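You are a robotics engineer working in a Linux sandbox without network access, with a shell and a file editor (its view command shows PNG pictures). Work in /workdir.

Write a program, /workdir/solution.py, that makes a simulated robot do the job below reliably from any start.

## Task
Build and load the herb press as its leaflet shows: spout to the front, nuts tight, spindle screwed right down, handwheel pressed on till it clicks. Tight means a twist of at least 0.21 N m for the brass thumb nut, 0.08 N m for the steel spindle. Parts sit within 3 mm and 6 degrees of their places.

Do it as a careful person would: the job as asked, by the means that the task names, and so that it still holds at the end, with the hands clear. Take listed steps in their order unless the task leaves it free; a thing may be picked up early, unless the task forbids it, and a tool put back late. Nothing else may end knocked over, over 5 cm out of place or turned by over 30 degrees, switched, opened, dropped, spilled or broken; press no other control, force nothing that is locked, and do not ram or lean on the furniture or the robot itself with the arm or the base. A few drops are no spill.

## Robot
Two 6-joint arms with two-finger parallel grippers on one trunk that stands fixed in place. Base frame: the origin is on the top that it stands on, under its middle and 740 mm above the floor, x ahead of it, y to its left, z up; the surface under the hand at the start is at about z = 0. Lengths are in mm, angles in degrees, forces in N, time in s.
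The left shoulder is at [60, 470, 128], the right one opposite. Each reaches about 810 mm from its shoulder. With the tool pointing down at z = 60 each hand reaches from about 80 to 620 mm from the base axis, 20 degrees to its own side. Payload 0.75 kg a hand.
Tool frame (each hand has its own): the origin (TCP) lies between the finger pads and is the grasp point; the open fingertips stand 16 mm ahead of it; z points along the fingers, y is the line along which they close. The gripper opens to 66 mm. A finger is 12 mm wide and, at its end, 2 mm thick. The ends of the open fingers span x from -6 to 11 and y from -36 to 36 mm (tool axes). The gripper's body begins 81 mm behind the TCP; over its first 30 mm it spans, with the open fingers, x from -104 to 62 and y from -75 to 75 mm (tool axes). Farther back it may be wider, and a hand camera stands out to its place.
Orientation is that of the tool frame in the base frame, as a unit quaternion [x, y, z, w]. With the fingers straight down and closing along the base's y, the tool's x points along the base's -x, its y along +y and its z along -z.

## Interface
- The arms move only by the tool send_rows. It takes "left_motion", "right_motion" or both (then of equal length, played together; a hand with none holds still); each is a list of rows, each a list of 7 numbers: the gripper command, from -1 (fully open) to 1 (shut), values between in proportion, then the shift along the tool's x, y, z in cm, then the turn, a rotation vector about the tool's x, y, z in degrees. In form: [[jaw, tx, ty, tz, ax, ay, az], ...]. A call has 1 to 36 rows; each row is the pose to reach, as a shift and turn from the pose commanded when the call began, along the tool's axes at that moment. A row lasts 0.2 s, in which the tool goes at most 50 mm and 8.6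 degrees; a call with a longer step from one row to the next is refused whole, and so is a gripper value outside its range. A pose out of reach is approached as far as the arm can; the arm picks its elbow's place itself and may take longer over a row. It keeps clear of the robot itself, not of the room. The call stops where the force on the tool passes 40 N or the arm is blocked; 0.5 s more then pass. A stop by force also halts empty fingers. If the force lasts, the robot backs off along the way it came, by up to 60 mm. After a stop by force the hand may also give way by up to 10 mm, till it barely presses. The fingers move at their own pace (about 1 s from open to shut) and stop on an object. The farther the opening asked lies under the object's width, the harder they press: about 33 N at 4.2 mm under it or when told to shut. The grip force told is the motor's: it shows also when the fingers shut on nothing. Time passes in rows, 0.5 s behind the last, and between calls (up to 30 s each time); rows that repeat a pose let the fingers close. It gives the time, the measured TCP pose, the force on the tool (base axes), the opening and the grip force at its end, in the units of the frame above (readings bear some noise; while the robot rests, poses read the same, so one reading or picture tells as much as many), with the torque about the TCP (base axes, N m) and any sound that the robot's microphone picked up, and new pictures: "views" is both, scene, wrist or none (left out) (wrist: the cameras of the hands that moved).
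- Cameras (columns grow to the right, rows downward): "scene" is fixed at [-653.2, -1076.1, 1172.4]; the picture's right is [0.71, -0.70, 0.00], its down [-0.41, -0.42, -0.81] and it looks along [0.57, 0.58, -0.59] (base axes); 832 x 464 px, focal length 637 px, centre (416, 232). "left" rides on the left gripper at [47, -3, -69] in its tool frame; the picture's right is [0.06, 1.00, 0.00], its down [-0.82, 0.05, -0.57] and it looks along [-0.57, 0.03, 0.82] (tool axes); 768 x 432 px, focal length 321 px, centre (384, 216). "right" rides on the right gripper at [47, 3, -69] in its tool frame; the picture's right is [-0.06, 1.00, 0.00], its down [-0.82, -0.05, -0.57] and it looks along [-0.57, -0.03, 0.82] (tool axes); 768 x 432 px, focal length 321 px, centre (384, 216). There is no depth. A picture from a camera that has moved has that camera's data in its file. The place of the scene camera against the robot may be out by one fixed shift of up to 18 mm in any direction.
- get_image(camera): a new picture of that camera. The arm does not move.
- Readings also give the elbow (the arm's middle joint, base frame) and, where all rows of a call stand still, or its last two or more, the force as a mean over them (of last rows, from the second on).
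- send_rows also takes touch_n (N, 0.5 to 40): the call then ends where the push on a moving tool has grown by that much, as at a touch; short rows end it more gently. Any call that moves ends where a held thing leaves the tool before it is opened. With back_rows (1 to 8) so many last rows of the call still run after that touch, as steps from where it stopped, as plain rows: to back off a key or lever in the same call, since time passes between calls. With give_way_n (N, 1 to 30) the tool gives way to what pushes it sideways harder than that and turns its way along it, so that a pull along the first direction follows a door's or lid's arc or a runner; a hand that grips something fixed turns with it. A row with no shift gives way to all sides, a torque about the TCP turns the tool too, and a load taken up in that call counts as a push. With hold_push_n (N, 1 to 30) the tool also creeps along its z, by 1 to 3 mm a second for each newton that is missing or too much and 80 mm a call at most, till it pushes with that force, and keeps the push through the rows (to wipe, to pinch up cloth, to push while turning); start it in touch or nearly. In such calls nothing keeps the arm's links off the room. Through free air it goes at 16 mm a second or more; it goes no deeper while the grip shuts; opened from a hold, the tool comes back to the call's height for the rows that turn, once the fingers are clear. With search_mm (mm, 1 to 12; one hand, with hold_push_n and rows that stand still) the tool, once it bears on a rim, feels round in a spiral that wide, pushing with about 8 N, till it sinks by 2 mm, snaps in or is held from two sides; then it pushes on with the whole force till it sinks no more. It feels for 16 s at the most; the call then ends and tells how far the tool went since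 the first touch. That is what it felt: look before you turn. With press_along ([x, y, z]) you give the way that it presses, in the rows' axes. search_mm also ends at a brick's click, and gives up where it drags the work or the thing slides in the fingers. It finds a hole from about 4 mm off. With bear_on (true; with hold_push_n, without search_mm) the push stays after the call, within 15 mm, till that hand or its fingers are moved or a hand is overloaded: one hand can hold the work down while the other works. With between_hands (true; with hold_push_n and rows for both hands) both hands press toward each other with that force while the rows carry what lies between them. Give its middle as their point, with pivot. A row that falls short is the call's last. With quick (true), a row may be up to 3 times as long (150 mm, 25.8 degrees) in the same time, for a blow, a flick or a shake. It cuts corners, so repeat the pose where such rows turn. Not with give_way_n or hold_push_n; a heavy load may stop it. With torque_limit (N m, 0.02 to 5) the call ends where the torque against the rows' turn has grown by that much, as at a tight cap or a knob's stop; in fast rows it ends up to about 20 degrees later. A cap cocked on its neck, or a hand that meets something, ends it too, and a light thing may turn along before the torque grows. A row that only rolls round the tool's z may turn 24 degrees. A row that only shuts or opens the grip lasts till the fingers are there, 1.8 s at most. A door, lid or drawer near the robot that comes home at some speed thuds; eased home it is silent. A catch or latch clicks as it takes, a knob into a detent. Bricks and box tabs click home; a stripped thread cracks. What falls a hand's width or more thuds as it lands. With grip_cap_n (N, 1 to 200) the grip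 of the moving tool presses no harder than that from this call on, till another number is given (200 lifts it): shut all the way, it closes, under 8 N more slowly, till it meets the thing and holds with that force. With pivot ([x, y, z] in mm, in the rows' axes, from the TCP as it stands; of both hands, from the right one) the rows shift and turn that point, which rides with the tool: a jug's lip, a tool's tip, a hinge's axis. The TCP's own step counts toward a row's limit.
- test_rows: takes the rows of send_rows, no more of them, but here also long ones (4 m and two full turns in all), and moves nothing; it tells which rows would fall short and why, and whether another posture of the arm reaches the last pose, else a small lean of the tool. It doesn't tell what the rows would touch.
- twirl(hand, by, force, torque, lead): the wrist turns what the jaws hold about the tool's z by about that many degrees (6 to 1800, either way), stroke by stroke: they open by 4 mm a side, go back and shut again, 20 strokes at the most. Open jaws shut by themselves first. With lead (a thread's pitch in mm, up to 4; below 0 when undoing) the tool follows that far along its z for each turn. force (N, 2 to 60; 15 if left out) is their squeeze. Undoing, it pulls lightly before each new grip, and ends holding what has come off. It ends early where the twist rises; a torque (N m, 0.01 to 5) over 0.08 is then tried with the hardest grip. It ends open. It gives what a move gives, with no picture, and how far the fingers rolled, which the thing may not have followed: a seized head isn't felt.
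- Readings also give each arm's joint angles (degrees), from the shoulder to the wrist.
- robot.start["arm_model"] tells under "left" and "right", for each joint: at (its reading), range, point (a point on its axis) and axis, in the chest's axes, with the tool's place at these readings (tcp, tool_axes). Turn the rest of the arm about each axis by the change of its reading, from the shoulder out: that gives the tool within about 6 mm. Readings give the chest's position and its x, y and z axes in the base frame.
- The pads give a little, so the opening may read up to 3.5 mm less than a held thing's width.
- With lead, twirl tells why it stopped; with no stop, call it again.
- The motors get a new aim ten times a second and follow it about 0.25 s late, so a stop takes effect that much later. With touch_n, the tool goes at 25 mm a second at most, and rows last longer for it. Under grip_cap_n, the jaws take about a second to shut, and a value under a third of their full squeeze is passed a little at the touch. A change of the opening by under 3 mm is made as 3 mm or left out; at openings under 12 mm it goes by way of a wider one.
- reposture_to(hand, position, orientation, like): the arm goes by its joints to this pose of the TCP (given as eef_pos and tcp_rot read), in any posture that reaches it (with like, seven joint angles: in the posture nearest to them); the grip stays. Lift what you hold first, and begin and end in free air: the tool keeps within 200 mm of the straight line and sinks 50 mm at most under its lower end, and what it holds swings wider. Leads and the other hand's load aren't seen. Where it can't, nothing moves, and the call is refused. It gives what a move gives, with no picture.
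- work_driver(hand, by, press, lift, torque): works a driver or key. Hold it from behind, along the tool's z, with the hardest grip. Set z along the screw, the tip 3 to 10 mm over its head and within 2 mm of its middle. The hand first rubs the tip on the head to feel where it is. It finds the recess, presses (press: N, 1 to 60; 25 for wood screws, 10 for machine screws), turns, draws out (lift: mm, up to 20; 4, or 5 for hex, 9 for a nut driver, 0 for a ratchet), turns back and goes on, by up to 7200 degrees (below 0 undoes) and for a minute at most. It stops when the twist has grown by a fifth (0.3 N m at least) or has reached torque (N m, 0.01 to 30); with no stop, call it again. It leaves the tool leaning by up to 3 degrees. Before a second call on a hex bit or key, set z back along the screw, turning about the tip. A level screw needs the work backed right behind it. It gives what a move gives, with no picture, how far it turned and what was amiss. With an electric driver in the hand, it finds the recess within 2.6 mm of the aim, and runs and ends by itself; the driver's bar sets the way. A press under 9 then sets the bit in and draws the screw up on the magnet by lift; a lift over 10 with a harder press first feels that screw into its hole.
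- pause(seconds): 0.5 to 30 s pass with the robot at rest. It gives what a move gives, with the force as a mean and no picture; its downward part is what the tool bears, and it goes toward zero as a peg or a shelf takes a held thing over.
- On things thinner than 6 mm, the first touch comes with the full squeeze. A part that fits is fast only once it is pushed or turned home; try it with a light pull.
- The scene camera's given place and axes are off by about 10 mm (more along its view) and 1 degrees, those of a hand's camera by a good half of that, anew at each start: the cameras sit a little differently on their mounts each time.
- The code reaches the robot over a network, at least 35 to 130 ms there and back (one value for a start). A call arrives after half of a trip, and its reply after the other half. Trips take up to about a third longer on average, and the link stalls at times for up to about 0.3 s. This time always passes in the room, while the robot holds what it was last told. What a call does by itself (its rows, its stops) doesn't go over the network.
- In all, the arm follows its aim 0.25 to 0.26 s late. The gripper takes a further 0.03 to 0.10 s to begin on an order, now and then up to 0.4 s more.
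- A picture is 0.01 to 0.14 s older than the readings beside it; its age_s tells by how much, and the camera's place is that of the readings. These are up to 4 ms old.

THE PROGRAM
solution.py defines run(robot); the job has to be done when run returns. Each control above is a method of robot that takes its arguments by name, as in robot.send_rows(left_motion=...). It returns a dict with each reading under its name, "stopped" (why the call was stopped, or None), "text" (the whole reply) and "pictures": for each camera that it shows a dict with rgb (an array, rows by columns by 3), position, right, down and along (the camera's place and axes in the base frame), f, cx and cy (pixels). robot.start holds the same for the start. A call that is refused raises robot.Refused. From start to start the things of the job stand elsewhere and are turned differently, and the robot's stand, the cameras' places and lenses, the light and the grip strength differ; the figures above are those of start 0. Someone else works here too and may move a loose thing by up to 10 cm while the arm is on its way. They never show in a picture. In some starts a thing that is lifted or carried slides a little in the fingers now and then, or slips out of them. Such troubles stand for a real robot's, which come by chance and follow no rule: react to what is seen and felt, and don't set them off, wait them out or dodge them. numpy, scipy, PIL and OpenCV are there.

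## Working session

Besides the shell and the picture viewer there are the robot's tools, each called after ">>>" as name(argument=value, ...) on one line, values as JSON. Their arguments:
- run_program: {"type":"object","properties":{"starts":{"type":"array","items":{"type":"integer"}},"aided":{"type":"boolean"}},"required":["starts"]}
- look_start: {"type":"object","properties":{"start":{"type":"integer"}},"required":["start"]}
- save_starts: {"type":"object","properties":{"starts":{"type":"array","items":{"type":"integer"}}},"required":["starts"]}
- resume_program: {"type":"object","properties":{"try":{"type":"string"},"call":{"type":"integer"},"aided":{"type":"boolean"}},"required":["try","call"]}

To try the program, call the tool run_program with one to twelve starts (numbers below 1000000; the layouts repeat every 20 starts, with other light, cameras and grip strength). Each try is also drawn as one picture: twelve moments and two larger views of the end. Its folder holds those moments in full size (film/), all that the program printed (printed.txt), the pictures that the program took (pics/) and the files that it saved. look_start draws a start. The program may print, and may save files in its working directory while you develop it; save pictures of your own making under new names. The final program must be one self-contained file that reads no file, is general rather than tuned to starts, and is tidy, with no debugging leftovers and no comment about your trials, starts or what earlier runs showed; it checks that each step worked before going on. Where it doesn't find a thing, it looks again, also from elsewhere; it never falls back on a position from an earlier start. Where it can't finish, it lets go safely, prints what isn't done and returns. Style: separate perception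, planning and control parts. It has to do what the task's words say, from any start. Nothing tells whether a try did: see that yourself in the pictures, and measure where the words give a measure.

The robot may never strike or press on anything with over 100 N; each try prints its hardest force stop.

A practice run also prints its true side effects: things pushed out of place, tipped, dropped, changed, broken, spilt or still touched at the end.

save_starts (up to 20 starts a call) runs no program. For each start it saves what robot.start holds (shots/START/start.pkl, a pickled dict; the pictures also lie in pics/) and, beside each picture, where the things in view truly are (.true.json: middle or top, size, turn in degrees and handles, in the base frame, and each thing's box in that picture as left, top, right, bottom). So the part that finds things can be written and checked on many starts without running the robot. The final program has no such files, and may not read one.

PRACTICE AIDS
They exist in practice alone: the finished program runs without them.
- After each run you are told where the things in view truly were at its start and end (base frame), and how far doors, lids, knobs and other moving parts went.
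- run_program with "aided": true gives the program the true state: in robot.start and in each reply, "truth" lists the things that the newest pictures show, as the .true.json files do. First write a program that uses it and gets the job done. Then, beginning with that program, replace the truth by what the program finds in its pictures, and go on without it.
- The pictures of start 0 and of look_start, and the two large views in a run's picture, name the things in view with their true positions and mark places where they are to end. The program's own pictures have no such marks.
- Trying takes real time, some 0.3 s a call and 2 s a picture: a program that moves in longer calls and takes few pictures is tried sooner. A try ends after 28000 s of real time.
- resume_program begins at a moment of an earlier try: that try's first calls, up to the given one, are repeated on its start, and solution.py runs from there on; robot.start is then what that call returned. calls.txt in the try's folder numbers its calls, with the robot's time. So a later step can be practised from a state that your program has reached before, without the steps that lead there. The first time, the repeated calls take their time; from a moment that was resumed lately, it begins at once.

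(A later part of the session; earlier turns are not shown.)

```bash
cd /workdir && cat src/c3_finding.py; cat dev/mock.py
```

```text
# ======================================================================================
# Perception: finding the press, the parts and the bare table
# ======================================================================================

TABLE_LOW, TABLE_HIGH = np.array([0.0, -600.0]), np.array([760.0, 600.0])


def level_grid(low, high, step, z):
    xs, ys = (np.arange(a, b, step) for a, b in zip(low, high))
    return np.stack(np.broadcast_arrays(xs[:, None], ys[None, :], float(z)), axis=-1)


def likeness(tones, ranges):
    """How well colours match these ranges, from 0 to 1."""
    low, high = np.transpose(ranges)
    excess = np.maximum(np.maximum(low - tones, tones - high), 0) / [0.045, 0.055, 0.12]
    return np.exp(-0.5 * (excess ** 2).sum(axis=-1))


def edge_field(image):
    """The edges of an image as complex numbers: strength from 0 to 1, at twice their angle."""
    slope = cv2.Sobel(image, -1, 1, 0) + 1j * cv2.Sobel(image, -1, 0, 1)
    doubled = (slope ** 2).reshape(*image.shape[:2], -1).sum(axis=2)
    return doubled / (np.abs(doubled) + 0.35)


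def level_maps(shots, points, ranges):
    """Lays the shots onto a level grid; gives their mean likeness to a colour, and their mean edges."""
    colour, edges, count = (np.zeros(points.shape[:2], kind) for kind in (float, complex, float))
    for shot in shots:
        seen = shot.sees(points)
        if seen.any():
            window = ndimage.find_objects(seen.astype(int))[0]
            tones = shot.tones(points[window])
            weight = ndimage.binary_erosion(seen[window]) * 1e5 / ((points[window] - shot.eye) ** 2).sum(axis=2)
            colour[window] += weight * likeness(tones, ranges)
            edges[window] += weight * edge_field(tones * [2, 2, 1])
            count[window] += weight
    return colour / np.maximum(count, 0.3), edges / np.maximum(count, 0.3)


def correlate(image, kernel):
    return cv2.filter2D(image.astype(np.float32), -1, kernel.astype(np.float32), borderType=cv2.BORDER_CONSTANT)


def learn_wood(camera, shots):
    """Takes the commonest colour on the table's plane as that of its wood."""
    camera.wood = np.zeros(3)
    points = level_grid((100, -400), (500, 400), 10, 0).reshape(-1, 3)
    tones = np.vstack([shot.tones(points[shot.sees(points)]) for shot in shots])
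    for _ in range(3):
        camera.wood = np.median(tones, axis=0)
        tones = tones[np.linalg.norm((tones - camera.wood) * [1, 1, 0.3], axis=1) < 0.2]


def blue_plate(shots):
    """The rough pose of the base, from where the shots show most blue; None if there is too little."""
    points = level_grid(TABLE_LOW, TABLE_HIGH, 4, PLATE_TOP)
    blue, _ = level_maps(shots, points, DEEP_BLUE)
    plate, found = np.pad(np.ones((29, 47)), ((14, 14), (5, 5))) / (29 * 47), []
    for yaw in range(-40, 41, 5):
        share = correlate(blue, ndimage.rotate(plate, yaw, reshape=False, order=1))
        cell = np.unravel_index(share.argmax(), share.shape)
        found.append((share[cell] - 0.002 * abs(yaw), frame(points[cell] * [1, 1, 0], rot_z(yaw * DEG))))
    share, pose = max(found, key=lambda item: item[0])
    return pose if share > 0.45 else None


def base_bodies(pose):
    return [Body(shape, pose) for shape in BASE_SHAPES]


def sight_base(shot, base, blockers=()):
    """Teaches a hand where it is from the base in its picture; tells whether the base was seen."""
    calibration, tcp = shot.camera.calibration, shot.tool[:3, 3]
    width = 9 if len(calibration.sightings) < 3 else 4
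    fit = fit_bodies(shot, base_bodies(base), tcp, 2 * shot.doubt(tcp), blockers, width, tries=4)
    if fit.score < (0.42 if fit.count >= 70 else 0.55) or fit.count < 35:
        return False
    calibration.add(shot.q, inverse(fit.motion) @ shot.tool, fit.information)
    shot.update()
    return True


def calibrate(camera, shots, rough, base):
    """Calibrates a hand from its shots of the base, which it has seen at about the rough pose."""
    shots = sorted(shots, key=lambda shot: -len(outline(shot, base_bodies(rough))))
    fits = [fit_bodies(shot, base_bodies(rough), rough[:3, 3], spread(9, 3), width=9, tries=4) for shot in shots[:3]]
    fit, first = max(zip(fits, shots), key=lambda pair: pair[0].score * pair[0].count ** 0.25)
    if fit.score < 0.38:
        return False
    camera.calibration.add(first.q, base @ inverse(fit.motion @ rough) @ first.tool, np.linalg.inv(spread(0.5, 0.2)))
    for shot in shots:
        shot.update()
        sight_base(shot, base)
    return len(camera.calibration.sightings) > 2


@functools.lru_cache(maxsize=None)
def stencils(kind, tilt, step):
    """For each way that a part may face: its yaw and the kernels that match its patch and its rim from above."""
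    found, fine = [], 3
    for yaw in np.arange(0, 1 if kind.round and tilt < 0.1 else 360, 7.5) * DEG:
        body = Body(kind.shape, frame(rotation=rot_z(yaw) @ rot_y(tilt)))
        half = int(np.abs(body.cloud[:, :2]).max() / step) + 6
        reach = (half + (fine - 1) / (2 * fine)) * step
        cells = level_grid((-reach, -reach), (reach + 0.1, reach + 0.1), step / fine, 0)
        covered = body.crossed(1e5 * UP, cells.reshape(-1, 3) - 1e5 * UP, 2.0).reshape(cells.shape[:2])
        inside = cv2.resize(ndimage.binary_fill_holes(covered) * 1.0, (2 * half + 1,) * 2, interpolation=cv2.INTER_AREA)
        around = ndimage.binary_dilation(inside > 0, iterations=3) & (inside == 0)
        rim = edge_field(0.2 * inside)
        found.append((yaw, inside / inside.sum() - 0.5 * around / around.sum(), rim / np.abs(rim).sum()))
    return found


def proposals(shots, kind, rest, low, high, count, step=2.5):
    """Poses, resting as given, at which the shots show a patch of the kind's colour and outline."""
    tilt = round(tilt_of(rest), 3)
    points = level_grid(low, high, step, rest[2, 3] + (kind.face if tilt < 0.1 else 4))
    colour, edges = level_maps(shots, points, kind.tone)
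    best, yaws = np.zeros((2, *colour.shape))
    for yaw, patch, rim in stencils(kind, tilt, step):
        match = np.maximum(correlate(edges.real, rim.real) + correlate(edges.imag, rim.imag), 0)
        score = match * np.maximum(correlate(colour, patch) + 0.15, 0)
        best, yaws = np.maximum(score, best), np.where(score > best, yaw, yaws)
    peaks = np.argwhere((best == ndimage.maximum_filter(best, 9)) & (best > max(0.02, 0.3 * best.max())))
    peaks = sorted(map(tuple, peaks), key=lambda cell: -best[cell])[:count]
    return [frame(points[cell] * [1, 1, 0], rot_z(yaws[cell])) @ rest for cell in peaks]


def face_likeness(shot, thing, blockers=()):
    """How well the colour where the thing shows matches its kind; None if too little of it is in view."""
    cloud, upright = thing.kind.shape.cloud, tilt_of(thing.pose) < 0.3
    points = cloud[cloud[:, 2] > thing.kind.face - 10] if upright else cloud
    points = carry(thing.pose, points * [0.85, 0.85, 1])
    points = points[shot.sees(points, blockers)]
    return likeness(shot.tones(points), thing.kind.tone).mean() if len(points) > 8 else None


def confirm(shots, kind, pose, blockers):
    """Fits a proposed pose in the shots that show it best; gives a score and the thing."""
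    thing = Thing(kind, pose)
    plain = kind.round and tilt_of(pose) < 0.1
    shown = [(len(outline(shot, [thing.body], blockers)) / np.linalg.norm(thing.middle - shot.eye) ** 0.5, k)
             for k, shot in enumerate(shots) if shot.within(shot.project(thing.middle)[0], -40)]
    scores, twists = [], []
    for size, k in sorted(shown, reverse=True)[:3]:
        cov = spread((2.5, 2.5, 1.2), (0.3, 0.3, 0.1 if plain else 6)) + shots[k].doubt(thing.middle)
        fit = fit_bodies(shots[k], [thing.body], thing.middle, cov, blockers, 4, 2, size_doubt=0.01)
        colour = face_likeness(shots[k], Thing(kind, fit.motion @ pose), blockers)
        if size > 0.5 * max(shown)[0] and fit.count > 20 and colour is not None:
            scores.append(fit.score * min(0.3 + 1.4 * colour, 1) * min(fit.seen / 0.3, 1))
            twists.append(twist_between(pose, fit.motion @ pose))
    if not scores:
        return 0.0, thing
    twist = np.average(twists, axis=0, weights=np.power(scores, 4) + 1e-9) * [1, 1, 0, 0, 0, not plain]
    return np.mean(scores), Thing(kind, displaced(pose, twist))


def overlap(a, b):
    return min(a.distance(b.cloud).min(), b.distance(a.cloud).min()) < -1.5


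def find_things(shots, kind, count, rests, known, low=TABLE_LOW, high=TABLE_HIGH):
    """The best matches of a kind that leave room for the known bodies, as (score, thing)."""
    found = []
    for rest in rests:
        for pose in proposals(shots, kind, rest, low, high, count + 4):
            if not any(body.distance(carry(pose, [(0, 0, kind.face - 2)]))[0] < 0 for body in known):
                found.append(confirm(shots, kind, pose, known))
    chosen = []
    for score, thing in sorted(found, key=lambda item: -item[0]):
        if score > 0.3 and all(np.linalg.norm(thing.middle - other.middle) > 1.6 * kind.radius for _, other in chosen):
            chosen.append((score, thing))
    return chosen[:count]


class TableMap:
    """Where the table is bare, and how high whatever else stands on it may be."""

    STEP, CLUTTER_HEIGHT, BLOCK_HEIGHT, LEAFLET_SLOPE, LEAFLETS_FROM = 6.0, 85.0, 42.0, 1.45, 450.0

    def __init__(self, shots, known):
        self.points = level_grid(TABLE_LOW, TABLE_HIGH, self.STEP, 0)
        bare, board, seen = np.zeros((3, *self.points.shape[:2]), bool)
        for shot in shots:
            visible = shot.sees(self.points, known)
            for cells, tone, z in ((bare, WOOD, 0), (board, DARK_WOOD, BOARD_TOP)):
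                alike = ndimage.uniform_filter(likeness(shot.tones(self.points + z * UP), tone), 2) > 0.5
                cells |= ndimage.binary_opening(alike & visible, np.ones((3, 3)))
            seen |= visible
        beside = cKDTree(np.vstack([body.cloud[:, :2] for body in known])).query(self.points[..., :2])[0]
        board = ndimage.binary_dilation(ndimage.binary_closing(board, iterations=3)) & ~bare
        labels, _ = ndimage.label(ndimage.binary_closing(bare | (beside < 16)))
        clear = labels == np.bincount(labels[labels > 0]).argmax()
        self.room = ndimage.distance_transform_edt(clear & ~board) * self.STEP
        behind = np.cumsum(clear[::-1], axis=0)[::-1] == 0
        run = np.clip(np.cumsum(behind, axis=0) * self.STEP, 0, np.maximum(self.points[..., 0] - self.LEAFLETS_FROM, 0))
        clutter = ndimage.binary_opening(~clear & ~board & (seen | (run > 0)))
        self.height = np.maximum(clutter * np.clip(self.LEAFLET_SLOPE * run, self.CLUTTER_HEIGHT, 280),
                                 board * np.where(beside < 36, BOARD_TOP, self.BLOCK_HEIGHT))
        self.cloud = self._outer_points()

    def _outer_points(self):
        height = self.height[::2, ::2]
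        lowest = ndimage.minimum_filter(height, 3)
        return np.array([(x, y, z) for (x, y, _), low, high in
                         zip(self.points[::2, ::2][height > 0], lowest[height > 0], height[height > 0])
                         for z in np.arange(high, low - 1e-3, -14)]).reshape(-1, 3)

    def room_at(self, point):
        """The distance from a point to the nearest place that isn't plain table."""
        cell = np.round((point[:2] - TABLE_LOW) / self.STEP).astype(int)
        return self.room[tuple(np.clip(cell, 0, np.array(self.room.shape) - 1))]
# logic-only test: python3 dev/mock.py [-l] layouts...
import sys,os,glob,pickle,time,traceback
G={'__name__':'sol'};sys.modules['sol']=type(sys)('sol');G=sys.modules['sol'].__dict__
for f in sorted(glob.glob('/workdir/src/*.py')): exec(compile(open(f).read(),f,'exec'),G)
globals().update({k:v for k,v in G.items() if not k.startswith('__')})
class Mock:
    class Refused(Exception): pass
    def __init__(s):
        s.L={h:Linkage((60,470*g,128)) for h,g in(('left',1),('right',-1))};s.tau=0;s.k=0;s.n=0;s.pics=0;s.t=0
        s.cmd={h:frame((300,110*g,275),FINGERS_DOWN) for h,g in(('left',1),('right',-1))};s.gap=dict(left=66.,right=66.);s.width=0
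        s.start={**s.read(),'chest position':[0,0,128],'arm_model':{h:dict(point=[0,[60,470*g,0]]) for h,g in(('left',1),('right',-1))}}
    def read(s,text=''):
        s.n+=1;r=dict(stopped=None,text=text,clock=round(s.t))
        for h,L in s.L.items():
            q=L.solve(s.cmd[h]);assert abs(q[0])<77.5*DEG and abs(q[5])<175*DEG,(h,q/DEG)
            q=q+np.array([0,.35,.3,0,0,0])*DEG;P=L.forward(q)
            r.update({h+'_joint angles':np.insert(q*([-1,1,1,-1,1,-1] if h=='left' else 1)/DEG,2,0).tolist(),h+'_eef_pos':P[:3,3],h+'_tcp_rot':Rotation.from_matrix(P[:3,:3]).as_quat(),h+'_finger_gap':s.gap[h],h+"_force":[0,0,0],h+"_moment":[0,0,s.tau]})
        return r
    def send_rows(s,left_motion=None,right_motion=None,**k):
        h,m=('left',left_motion) if left_motion else('right',right_motion);r=m[-1];s.t+=.5+.2*len(m)
        s.cmd[h]=s.cmd[h]@frame(np.array(r[1:4])*10,rot_exp(np.array(r[4:])*DEG));s.gap[h]=max((1-r[0])*33,s.width-1);r=s.read('click')
        if 'torque_limit' in k:
            s.k+=1
            if s.k%4==0: s.tau=.5;r['stopped']='torque';s.cmd[h]=s.cmd[h]@frame(rotation=rot_z(-1));r.update({a:b for a,b in s.read().items() if a!='stopped'})
        return r
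    def reposture_to(s,hand,position,orientation,like=None): s.cmd[hand]=frame(position,Rotation.from_quat(orientation).as_matrix());return s.read()
    def get_image(s,camera): s.pics+=1;return {**s.read(),'pictures':{camera:dict(rgb=np.zeros((432,768,3),'u1'),f=321,cx=384,cy=216)}}
    def twirl(s,hand,**k): s.gap[hand]=s.width+8;return s.read(MOCK_TWIRL)
    def pause(s,seconds): return s.read()
MOCK_TWIRL='tight torque'
def load(n):
    B,T,M=pickle.load(open(f'/workdir/scenes/{n}.pkl','rb'));S=Scene(B);K={k.name:k for k in KIT};S.things=[Thing(K[a],p) for a,p in T];S.table=TableMap.__new__(TableMap);S.table.__dict__.update(M);return S
G['first_scene']=lambda sweeps:load(N);Scene.sight=lambda s,shot:False;Scene.locate=lambda s,shot,th,*a,**k:th.pose.copy()
Hold._fits=lambda s,shot:[Fit(np.eye(4),None,.6,1,100)]*2
Arm._lead=lambda s,q,rising:-np.array([0,.35,.3,0,0,0])*DEG+np.where(rising,s.lead_trim[True],s.lead_trim[False])
_pick=Worker.pick
def pick(s,th,m,*a,**k):
    R.width=m.grasp.width;out.append(f'{th.kind.name.split()[-1][:4]}:{m.arm.side[0]}{m.grasp.lean/DEG:.0f}'+('' if m.final else f'@{m.goal[0,3]:.0f},{m.goal[1,3]:.0f}'));return _pick(s,th,m,*a,**k)
Worker.pick=pick
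if os.path.exists('/workdir/dev/mock_extra.py'): exec(open('/workdir/dev/mock_extra.py').read())
if '-l' in sys.argv: os.chdir('/tmp');exec(compile(open('/workdir/dev/x_log.py').read(),'x_log','exec'),G)
for N in [a for a in sys.argv[1:] if a[0]!='-']:
    R=Mock();out=[];t0=time.time()
    try: G['run'](R)
    except Exception: print(traceback.format_exc()[-900:])
    print(N,' '.join(out),'calls',R.n,'pics',R.pics,'t',round(R.t),'cpu',round(time.time()-t0),flush=True)
```

```bash
cd /workdir && cat src/c1_edges.py; grep -n "^def \|^class \|^    def " src/a_geometry.py; grep -l "left the tool" runs/*/trace.txt; grep -h -B4 "left the tool" runs/*/trace.txt | cut -c1-230 | head -40
```

```text
# ======================================================================================
# Perception: fitting shapes to the edges in a picture
# ======================================================================================

class View:
    """A picture with the pose of its camera (x right, y down, z along the view)."""

    def __init__(self, picture, pose, blockers=()):
        self.rgb = np.ascontiguousarray(picture["rgb"], np.uint8)
        self.focal = float(picture["f"])
        self.centre = np.array([picture["cx"], picture["cy"]]) - 0.5
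        self.pose = pose
        self.blockers = list(blockers)
        self._slopes = {}

    @property
    def eye(self):
        return self.pose[:3, 3]

    def project(self, points):
        local = (np.asarray(points, float) - self.eye) @ self.pose[:3, :3]
        depth = np.maximum(local[..., 2], 1e-3)
        return self.centre + self.focal * local[..., :2] / depth[..., None], depth

    def rays(self, pixels):
        flat = (np.asarray(pixels, float) - self.centre) / self.focal
        return np.concatenate([flat, np.ones(flat.shape[:-1] + (1,))], axis=-1) @ self.pose[:3, :3].T

    def on_level(self, pixels, z):
        """Where the rays through these pixels meet the level plane at height z."""
        rays = self.rays(pixels)
        return self.eye + rays * ((z - self.eye[2]) / np.minimum(rays[..., 2:], -1e-3))

    def within(self, pixels, margin=3):
        size = np.array(self.rgb.shape[1::-1])
        return np.all((pixels > margin) & (pixels < size - 1 - margin), axis=-1)

    def sees(self, points, blockers=()):
        """Which points lie in the picture with nothing known in front of them."""
        pixels, depth = self.project(points)
        seen = self.within(pixels) & (depth > 15)
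        for body in (*self.blockers, *blockers):
            seen[seen] = ~body.crossed(self.eye, points[seen] - self.eye, 0.99, 1.0)
        return seen

    def colours(self, pixels):
        return sample(self.rgb, pixels).astype(float)

    def slopes(self, blur):
        """Colour gradients along x and y, as a share of the brightness nearby."""
        if blur not in self._slopes:
            smooth = cv2.GaussianBlur(self.rgb.astype(np.float32), (0, 0), blur)
            level = cv2.GaussianBlur(smooth.mean(axis=2), (0, 0), 7)[..., None] + 40
            gain = max(blur, 1.0) / (8 * level)
            self._slopes[blur] = (cv2.Sobel(smooth, -1, 1, 0) * gain, cv2.Sobel(smooth, -1, 0, 1) * gain)
        return self._slopes[blur]

    def contrast(self, pixels, normals, tints, blur):
        """Edge strength, 0 to 1, across each sample's normal at each of its trial pixels."""
        gx, gy = (sample(slope, pixels) for slope in self.slopes(blur))
        nx, ny = (normals[:, i, None, None].astype(np.float32) for i in (0, 1))
        across, along = gx * nx + gy * ny, gy * nx - gx * ny
        plain = np.sqrt((across ** 2).sum(axis=2)) * 0.7
        tinted = -(across * tints[:, None, :].astype(np.float32)).sum(axis=2)
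        strength = np.where(tints.any(axis=1)[:, None], tinted, plain)
        strength = np.maximum(strength - 0.35 * np.sqrt((along ** 2).sum(axis=2)) - 0.004, 0)
        return strength / (strength + 0.04)


def sample(image, pixels):
    flat = np.clip(pixels, -1, 4000).astype(np.float32).reshape(-1, 2)
    rows = np.pad(flat, ((0, 256 - len(flat) % 256), (0, 0))).reshape(-1, 256, 2)
    values = cv2.remap(image, rows, None, cv2.INTER_LINEAR, borderMode=cv2.BORDER_REPLICATE)
    return values.reshape(-1, 3)[:len(flat)].reshape(np.shape(pixels)[:-1] + (3,))


@dataclass
class Outline:
    """The edge samples of some bodies that a view should show."""
    points: np.ndarray
    pixels: np.ndarray
    normals: np.ndarray
    tints: np.ndarray
    index: np.ndarray
    total: int

    def __len__(self):
        return len(self.points)


def outline(view, bodies, blockers=(), margin=1.0):
    """Finds the visible edge samples; those on a tinted silhouette get outward normals."""
    eye, columns, total = view.eye, [], 0
    for body in bodies:
        points, tangents, tinted = body.shape.edges(carry(inverse(body.pose), eye))
        points, tangents = carry(body.pose, points), tangents @ body.pose[:3, :3].T
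        index = total + np.arange(len(points))
        total += len(points)
        pixels, depth = view.project(points)
        rays = points - eye
        lengths = np.linalg.norm(rays, axis=1)
        sideways = np.cross(rays / lengths[:, None], tangents)
        keep = view.within(pixels) & (depth > 15) & (np.linalg.norm(sideways, axis=1) > 0.15)
        for other in bodies:
            keep &= ~other.crossed(eye, rays, 1 - 1.5 / lengths, -0.25 if other is body else 0.1)
        for other in (*view.blockers, *blockers):
            keep &= ~other.crossed(eye, rays, 1 - 1.5 / lengths, margin)
        points, pixels, rays, index, tinted = (a[keep] for a in (points, pixels, rays, index, tinted))
        sideways = unit(sideways[keep])
        sign = np.zeros(len(points))
        if body.shape.tint.any():
            alike = [other for other in bodies if other.shape.tint @ body.shape.tint > 0.99]
            for side in (-1, 1):
                covered = [other.crossed(eye, rays + 0.9 * side * sideways, np.inf) for other in alike]
                sign -= side * np.any(covered, axis=0)
        step = view.project(points + tangents[keep] * 0.1)[0] - pixels
        normals = unit(np.c_[-step[:, 1], step[:, 0]])
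        outward = view.project(points + 0.1 * sideways * np.where(sign < 0, -1, 1)[:, None])[0] - pixels
        normals *= np.where((normals * outward).sum(axis=1) < 0, -1, 1)[:, None]
        tints, shown = np.outer((sign != 0) & tinted, body.shape.tint), (sign != 0) | (not body.shape.soft)
        columns.append([a[shown] for a in (points, pixels, normals, tints, index)])
    return Outline(*(np.concatenate(column) for column in zip(*columns)), total)


def pixel_jacobian(view, points, pivot):
    """How the pixels of points move with a small twist of them about the pivot."""
    local = (points - view.eye) @ view.pose[:3, :3]
    axes = view.pose[:3, :3].T
    by_shift = axes[None, :2] - local[:, :2, None] / local[:, 2, None, None] * axes[None, 2:]
    by_shift = by_shift * (view.focal / local[:, 2, None, None])
    return np.concatenate([by_shift, np.cross((points - pivot)[:, None, :], by_shift)], axis=2)


def edge_candidates(view, edges, reach, blur):
    """Offsets along each normal at which the picture has an edge, and their strengths."""
    step = 0.5 if reach < 6 else 1.0
    offsets = np.arange(-reach - step, reach + 1.5 * step, step)
    trial = edges.pixels[:, None] + offsets[None, :, None] * edges.normals[:, None]
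    profile = view.contrast(trial, edges.normals, edges.tints, blur)
    before, here, after = profile[:, :-2], profile[:, 1:-1], profile[:, 2:]
    peak = (here > before) & (here >= after)
    fraction = 0.5 * (after - before) / np.maximum(2 * here - before - after, 1e-6)
    return offsets[1:-1] + step * np.where(peak, fraction, 0), np.where(peak, here, 0)


@dataclass
class Fit:
    """The motion that lays bodies onto a picture, and how well the picture bears it out."""
    motion: np.ndarray
    information: np.ndarray
    score: float
    seen: float
    count: int


NO_FIT = Fit(np.eye(4), np.zeros((6, 6)), 0.0, 0.0, 0)


def best_slides(view, edges, pivot, cov, count):
    """Twists that slide the whole outline to where it meets most edges, best first."""
    mean = pixel_jacobian(view, edges.points, pivot).mean(axis=0)
    play = mean @ cov @ mean.T
    reach = np.minimum(2.8 * np.sqrt(np.diag(play)), 90)
    if reach.max() < 2.5:
        return [np.zeros(6)]
    step, blur = (1.0, 0.8) if reach.max() < 12 else (2.0, 1.5) if reach.max() < 50 else (3.0, 2.2)
    xs, ys = (step * np.arange(-np.ceil(r / step), np.ceil(r / step) + 1) for r in reach)
    slides = np.stack(np.meshgrid(xs, ys), axis=-1)
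    flat = slides.reshape(-1, 2)
    some = slice(None, None, len(edges) // 160 + 1)
    trial = edges.pixels[some, None] + flat[None]
    score = view.contrast(trial, edges.normals[some], edges.tints[some], blur).mean(axis=0)
    score = score * np.exp(-0.02 * np.einsum("ni,ij,nj->n", flat, np.linalg.inv(play), flat))
    score = score.reshape(slides.shape[:2])
    peaks = np.argwhere((score == ndimage.maximum_filter(score, 5)) & (score >= 0.7 * score.max()))
    peaks = sorted(map(tuple, peaks), key=lambda p: -score[p])[:count]
    return [cov @ mean.T @ np.linalg.solve(play, slides[p]) for p in peaks]


def refine(view, bodies, pivot, cov, twist, blockers, widths, size_doubt):
    """Draws an outline onto the edges near it, looking less and less far around.

    A seventh unknown lets the outline swell, so that an error of size isn't taken for one of distance.
    """
    prior, swell = np.linalg.inv(linalg.block_diag(cov, size_doubt ** 2)), 0.0
    for width in widths:
        move = motion(twist, pivot)
        edges = outline(view, [body.moved(move) for body in bodies], blockers)
        if len(edges) < 8:
            return NO_FIT
        offsets, strengths = edge_candidates(view, edges, np.ceil(2.5 * width + 1), 0.8 if width < 3 else 1.5)
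        rows = np.einsum("ni,nij->nj", edges.normals, pixel_jacobian(view, edges.points, pivot + twist[:3]))
        rows = np.c_[rows, (rows[:, :3] * (edges.points - edges.points.mean(axis=0))).sum(axis=1)]
        change = np.r_[np.zeros(6), swell]
        for _ in range(4):
            miss = offsets - (rows @ change)[:, None]
            share = strengths ** 2 * np.exp(-0.5 * (miss / width) ** 2)
            weight = share.sum(axis=1) / (share.sum(axis=1) + 0.12)
            aim = (share * offsets).sum(axis=1) / (share.sum(axis=1) + 1e-9)
            weighted = rows.T * (weight / max(width, 1.3) ** 2)
            information = weighted @ rows
            change = np.linalg.solve(information + prior, weighted @ aim - prior @ np.r_[twist, 0])
        twist, swell = np.r_[twist[:3] + change[:3], rot_log(rot_exp(change[3:6]) @ rot_exp(twist[3:]))], change[6]
    support = (strengths * np.exp(-0.5 * (miss / (width + 0.3)) ** 2)).max(axis=1)
    score = support.mean() * np.exp(-0.004 * np.r_[twist, swell] @ prior @ np.r_[twist, swell])
    return Fit(motion(twist, pivot), information[:6, :6], float(score), len(edges) / edges.total, len(edges))


def fit_bodies(view, bodies, pivot, cov, blockers=(), width=2.5, tries=3, size_doubt=1e-5):
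    """Fits bodies that move as one; cov tells how far they may shift and turn about the pivot."""
    edges = outline(view, bodies, blockers)
    if len(edges) < 8:
        return NO_FIT
    finest = 0.8 + bodies[0].shape.ripple * view.focal / view.project(edges.points)[1].mean()
    widths = [max(w, finest) for w in (9, 6, 4, 2.5, 1.6, 1.1, 0.8) if w <= width]
    fits = [refine(view, bodies, pivot, cov, start, blockers, widths, size_doubt)
            for start in best_slides(view, edges, pivot, cov, tries)]
    return max(fits, key=lambda fit: fit.score * min(fit.count / len(edges), 1) ** 0.5, default=NO_FIT)


26:def unit(v):
31:def wrap(angle):
35:def rot_x(a):
40:def rot_y(a):
45:def rot_z(a):
50:def rot_exp(vector):
54:def rot_log(matrix):
58:def rot_between(a, b):
65:def frame(position=(0, 0, 0), rotation=None):
73:def inverse(pose):
77:def carry(pose, points):
81:def motion(twist, pivot):
87:def twist_between(start, end):
92:def displaced(pose, twist):
96:def shifted(pose, shift):
100:def tilt_of(pose):
105:def yaw_of(pose):
109:def spread(shift, turn):
114:def stations(low, high, step):
119:class Tube:
122:    def __init__(self, radius, z0, z1, bore=0.0, at=(0, 0)):
126:    def crossed(self, eye, rays, far, grow):
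143:    def distance(self, points):
152:    def surface(self, step):
160:class Hull:
163:    def __init__(self, corners):
167:    def crossed(self, eye, rays, far, grow):
176:    def distance(self, points):
179:    def surface(self, step):
186:def block(xs, ys, zs):
190:class Shape:
198:    def __init__(self, tint=None, spacing=1.5, ripple=0.0, soft=False):
205:    def _add(self, points, tangents, tinted):
211:    def _fractions(self, length):
215:    def solid(self, *solids):
219:    def ring(self, radius, z, at=(0, 0), tinted=True):
225:    def line(self, a, b, tinted=True):
229:    def barrel(self, radius, a, b, tinted=True):
236:    def drum(self, radius, z0, z1, bore=0.0, at=(0, 0), foot=True, tinted=True):
244:    def slab(self, xs, ys, zs):
253:    def cloud(self):
257:    def corners(self):
260:    def edges(self, eye):
276:class Body:
282:    def cloud(self):
286:    def bounds(self):
290:    def moved(self, by):
293:    def crossed(self, eye, rays, far, grow=0.0):
300:    def distance(self, points):
runs/011_start2/trace.txt
runs/017_start15/trace.txt
runs/017_start2/trace.txt
runs/026_start1/trace.txt
  #227 align True off [0.3 0.2 0.0 0.1 0.3 -0.1] h3.5 [44 38 69 4 57 -4]
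  #229 align True off [-0.0 -0.1 0.0 0.3 0.0 0.1] h2.2 
  #232 dip to 19.1 short -0.6 xy [-0.4 -0.5] F [0.5, 0.1, 1.4]
  #233 gripped gap 16.9 [-0.7 0.0 -0.5 0.0 0.3 0.0]
   #234 send_rows {} STOP right joints allow a turn about the tool's z of: [180.0, -170.0] | stopped in row 4 (right hand): the held thing left the tool; the commanded pose is now the measured one
--
  #56 align True off [-0.3 -0.1 0.0 -0.2 0.0 0.4] h5.6 [36 5 122 3 52 -126]
  #57 align True off [-0.5 -0.1 0.0 -0.2 0.0 0.3] h4.3 
  #59 dip to 11.6 short -0.1 xy [-0.1 0.3] F [-0.4, 0.4, 1.1]
  #60 gripped gap 2.7 [0.2 0.0 -0.1 -0.0 -0.2 -0.0]
   #61 send_rows {} STOP stopped in row 4 (right hand): the held thing left the tool; the commanded pose is now the measured one
--
  #74 align True off [-0.1 -0.2 0.0 0.1 -0.0 0.0] h4.0 
  #77 dip to 11.3 short -0.8 xy [-0.8 0.3] F [0.0, -0.6, 0.9]
  #78 gripped gap 2.7 [0.9 0.0 -0.8 0.0 0.1 0.0]
  #80 pic27 0.46/104 [-0.0 0.0 0.1]     hold True 0.48/145 0.45/145 [0.6 -0.3 -0.7 0.6 -0.1 0.2] [-43.3 -263.1 24.8][0.0 -0.5 75.0]  err[0.0 1.7 -1.3] true[-46 -275 36] tilt 0 yaw -11.0
   #81 send_rows {} STOP heard: thud | stopped in row 7 (right hand): the held thing left the tool; the commanded pose is now the measured one
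--
  #429 align False off [0.8 0.8 0.0 -0.0 -0.1 -0.1] h3.5 
  #431 dip to 18.8 short -0.2 xy [0.9 1.0] F [0.5, 0.1, 0.2]
  #432 gripped gap 27.0 [-1.1 0.0 -0.1 0.0 0.0 0.0]
  #434 pic92 0.50/86 [0.0 -0.1 0.0]     hold True 0.49/163 0.51/161 [-1.8 0.1 0.4 -0.1 -1.8 0.1] [52.0 227.5 37.0][0.3 1.9 -89.7]  err[0.0 -1.2 -0.5] true[52 229 45] tilt 1
   #435 send_rows {} STOP stops so far: 3, the hardest at 41 N | stopped in row 4 (left hand): the held thing left the tool; the commanded pose is now the measured one
--
  #115 align True off [-0.5 -0.2 0.0 0.1 -0.0 0.2] h1.6 
  #118 dip to 145.4 short -2.0 xy [-0.3 -0.1] F [-2.2, -3.6, -1.6]
  #119 gripped gap 26.6 [-0.2 0.0 -2.0 0.0 -0.1 0.0]
#119 SCREW
   #120 send_rows {} STOP stopped in row 7 (right hand): the held thing left the tool; the commanded pose is now the measured one
```

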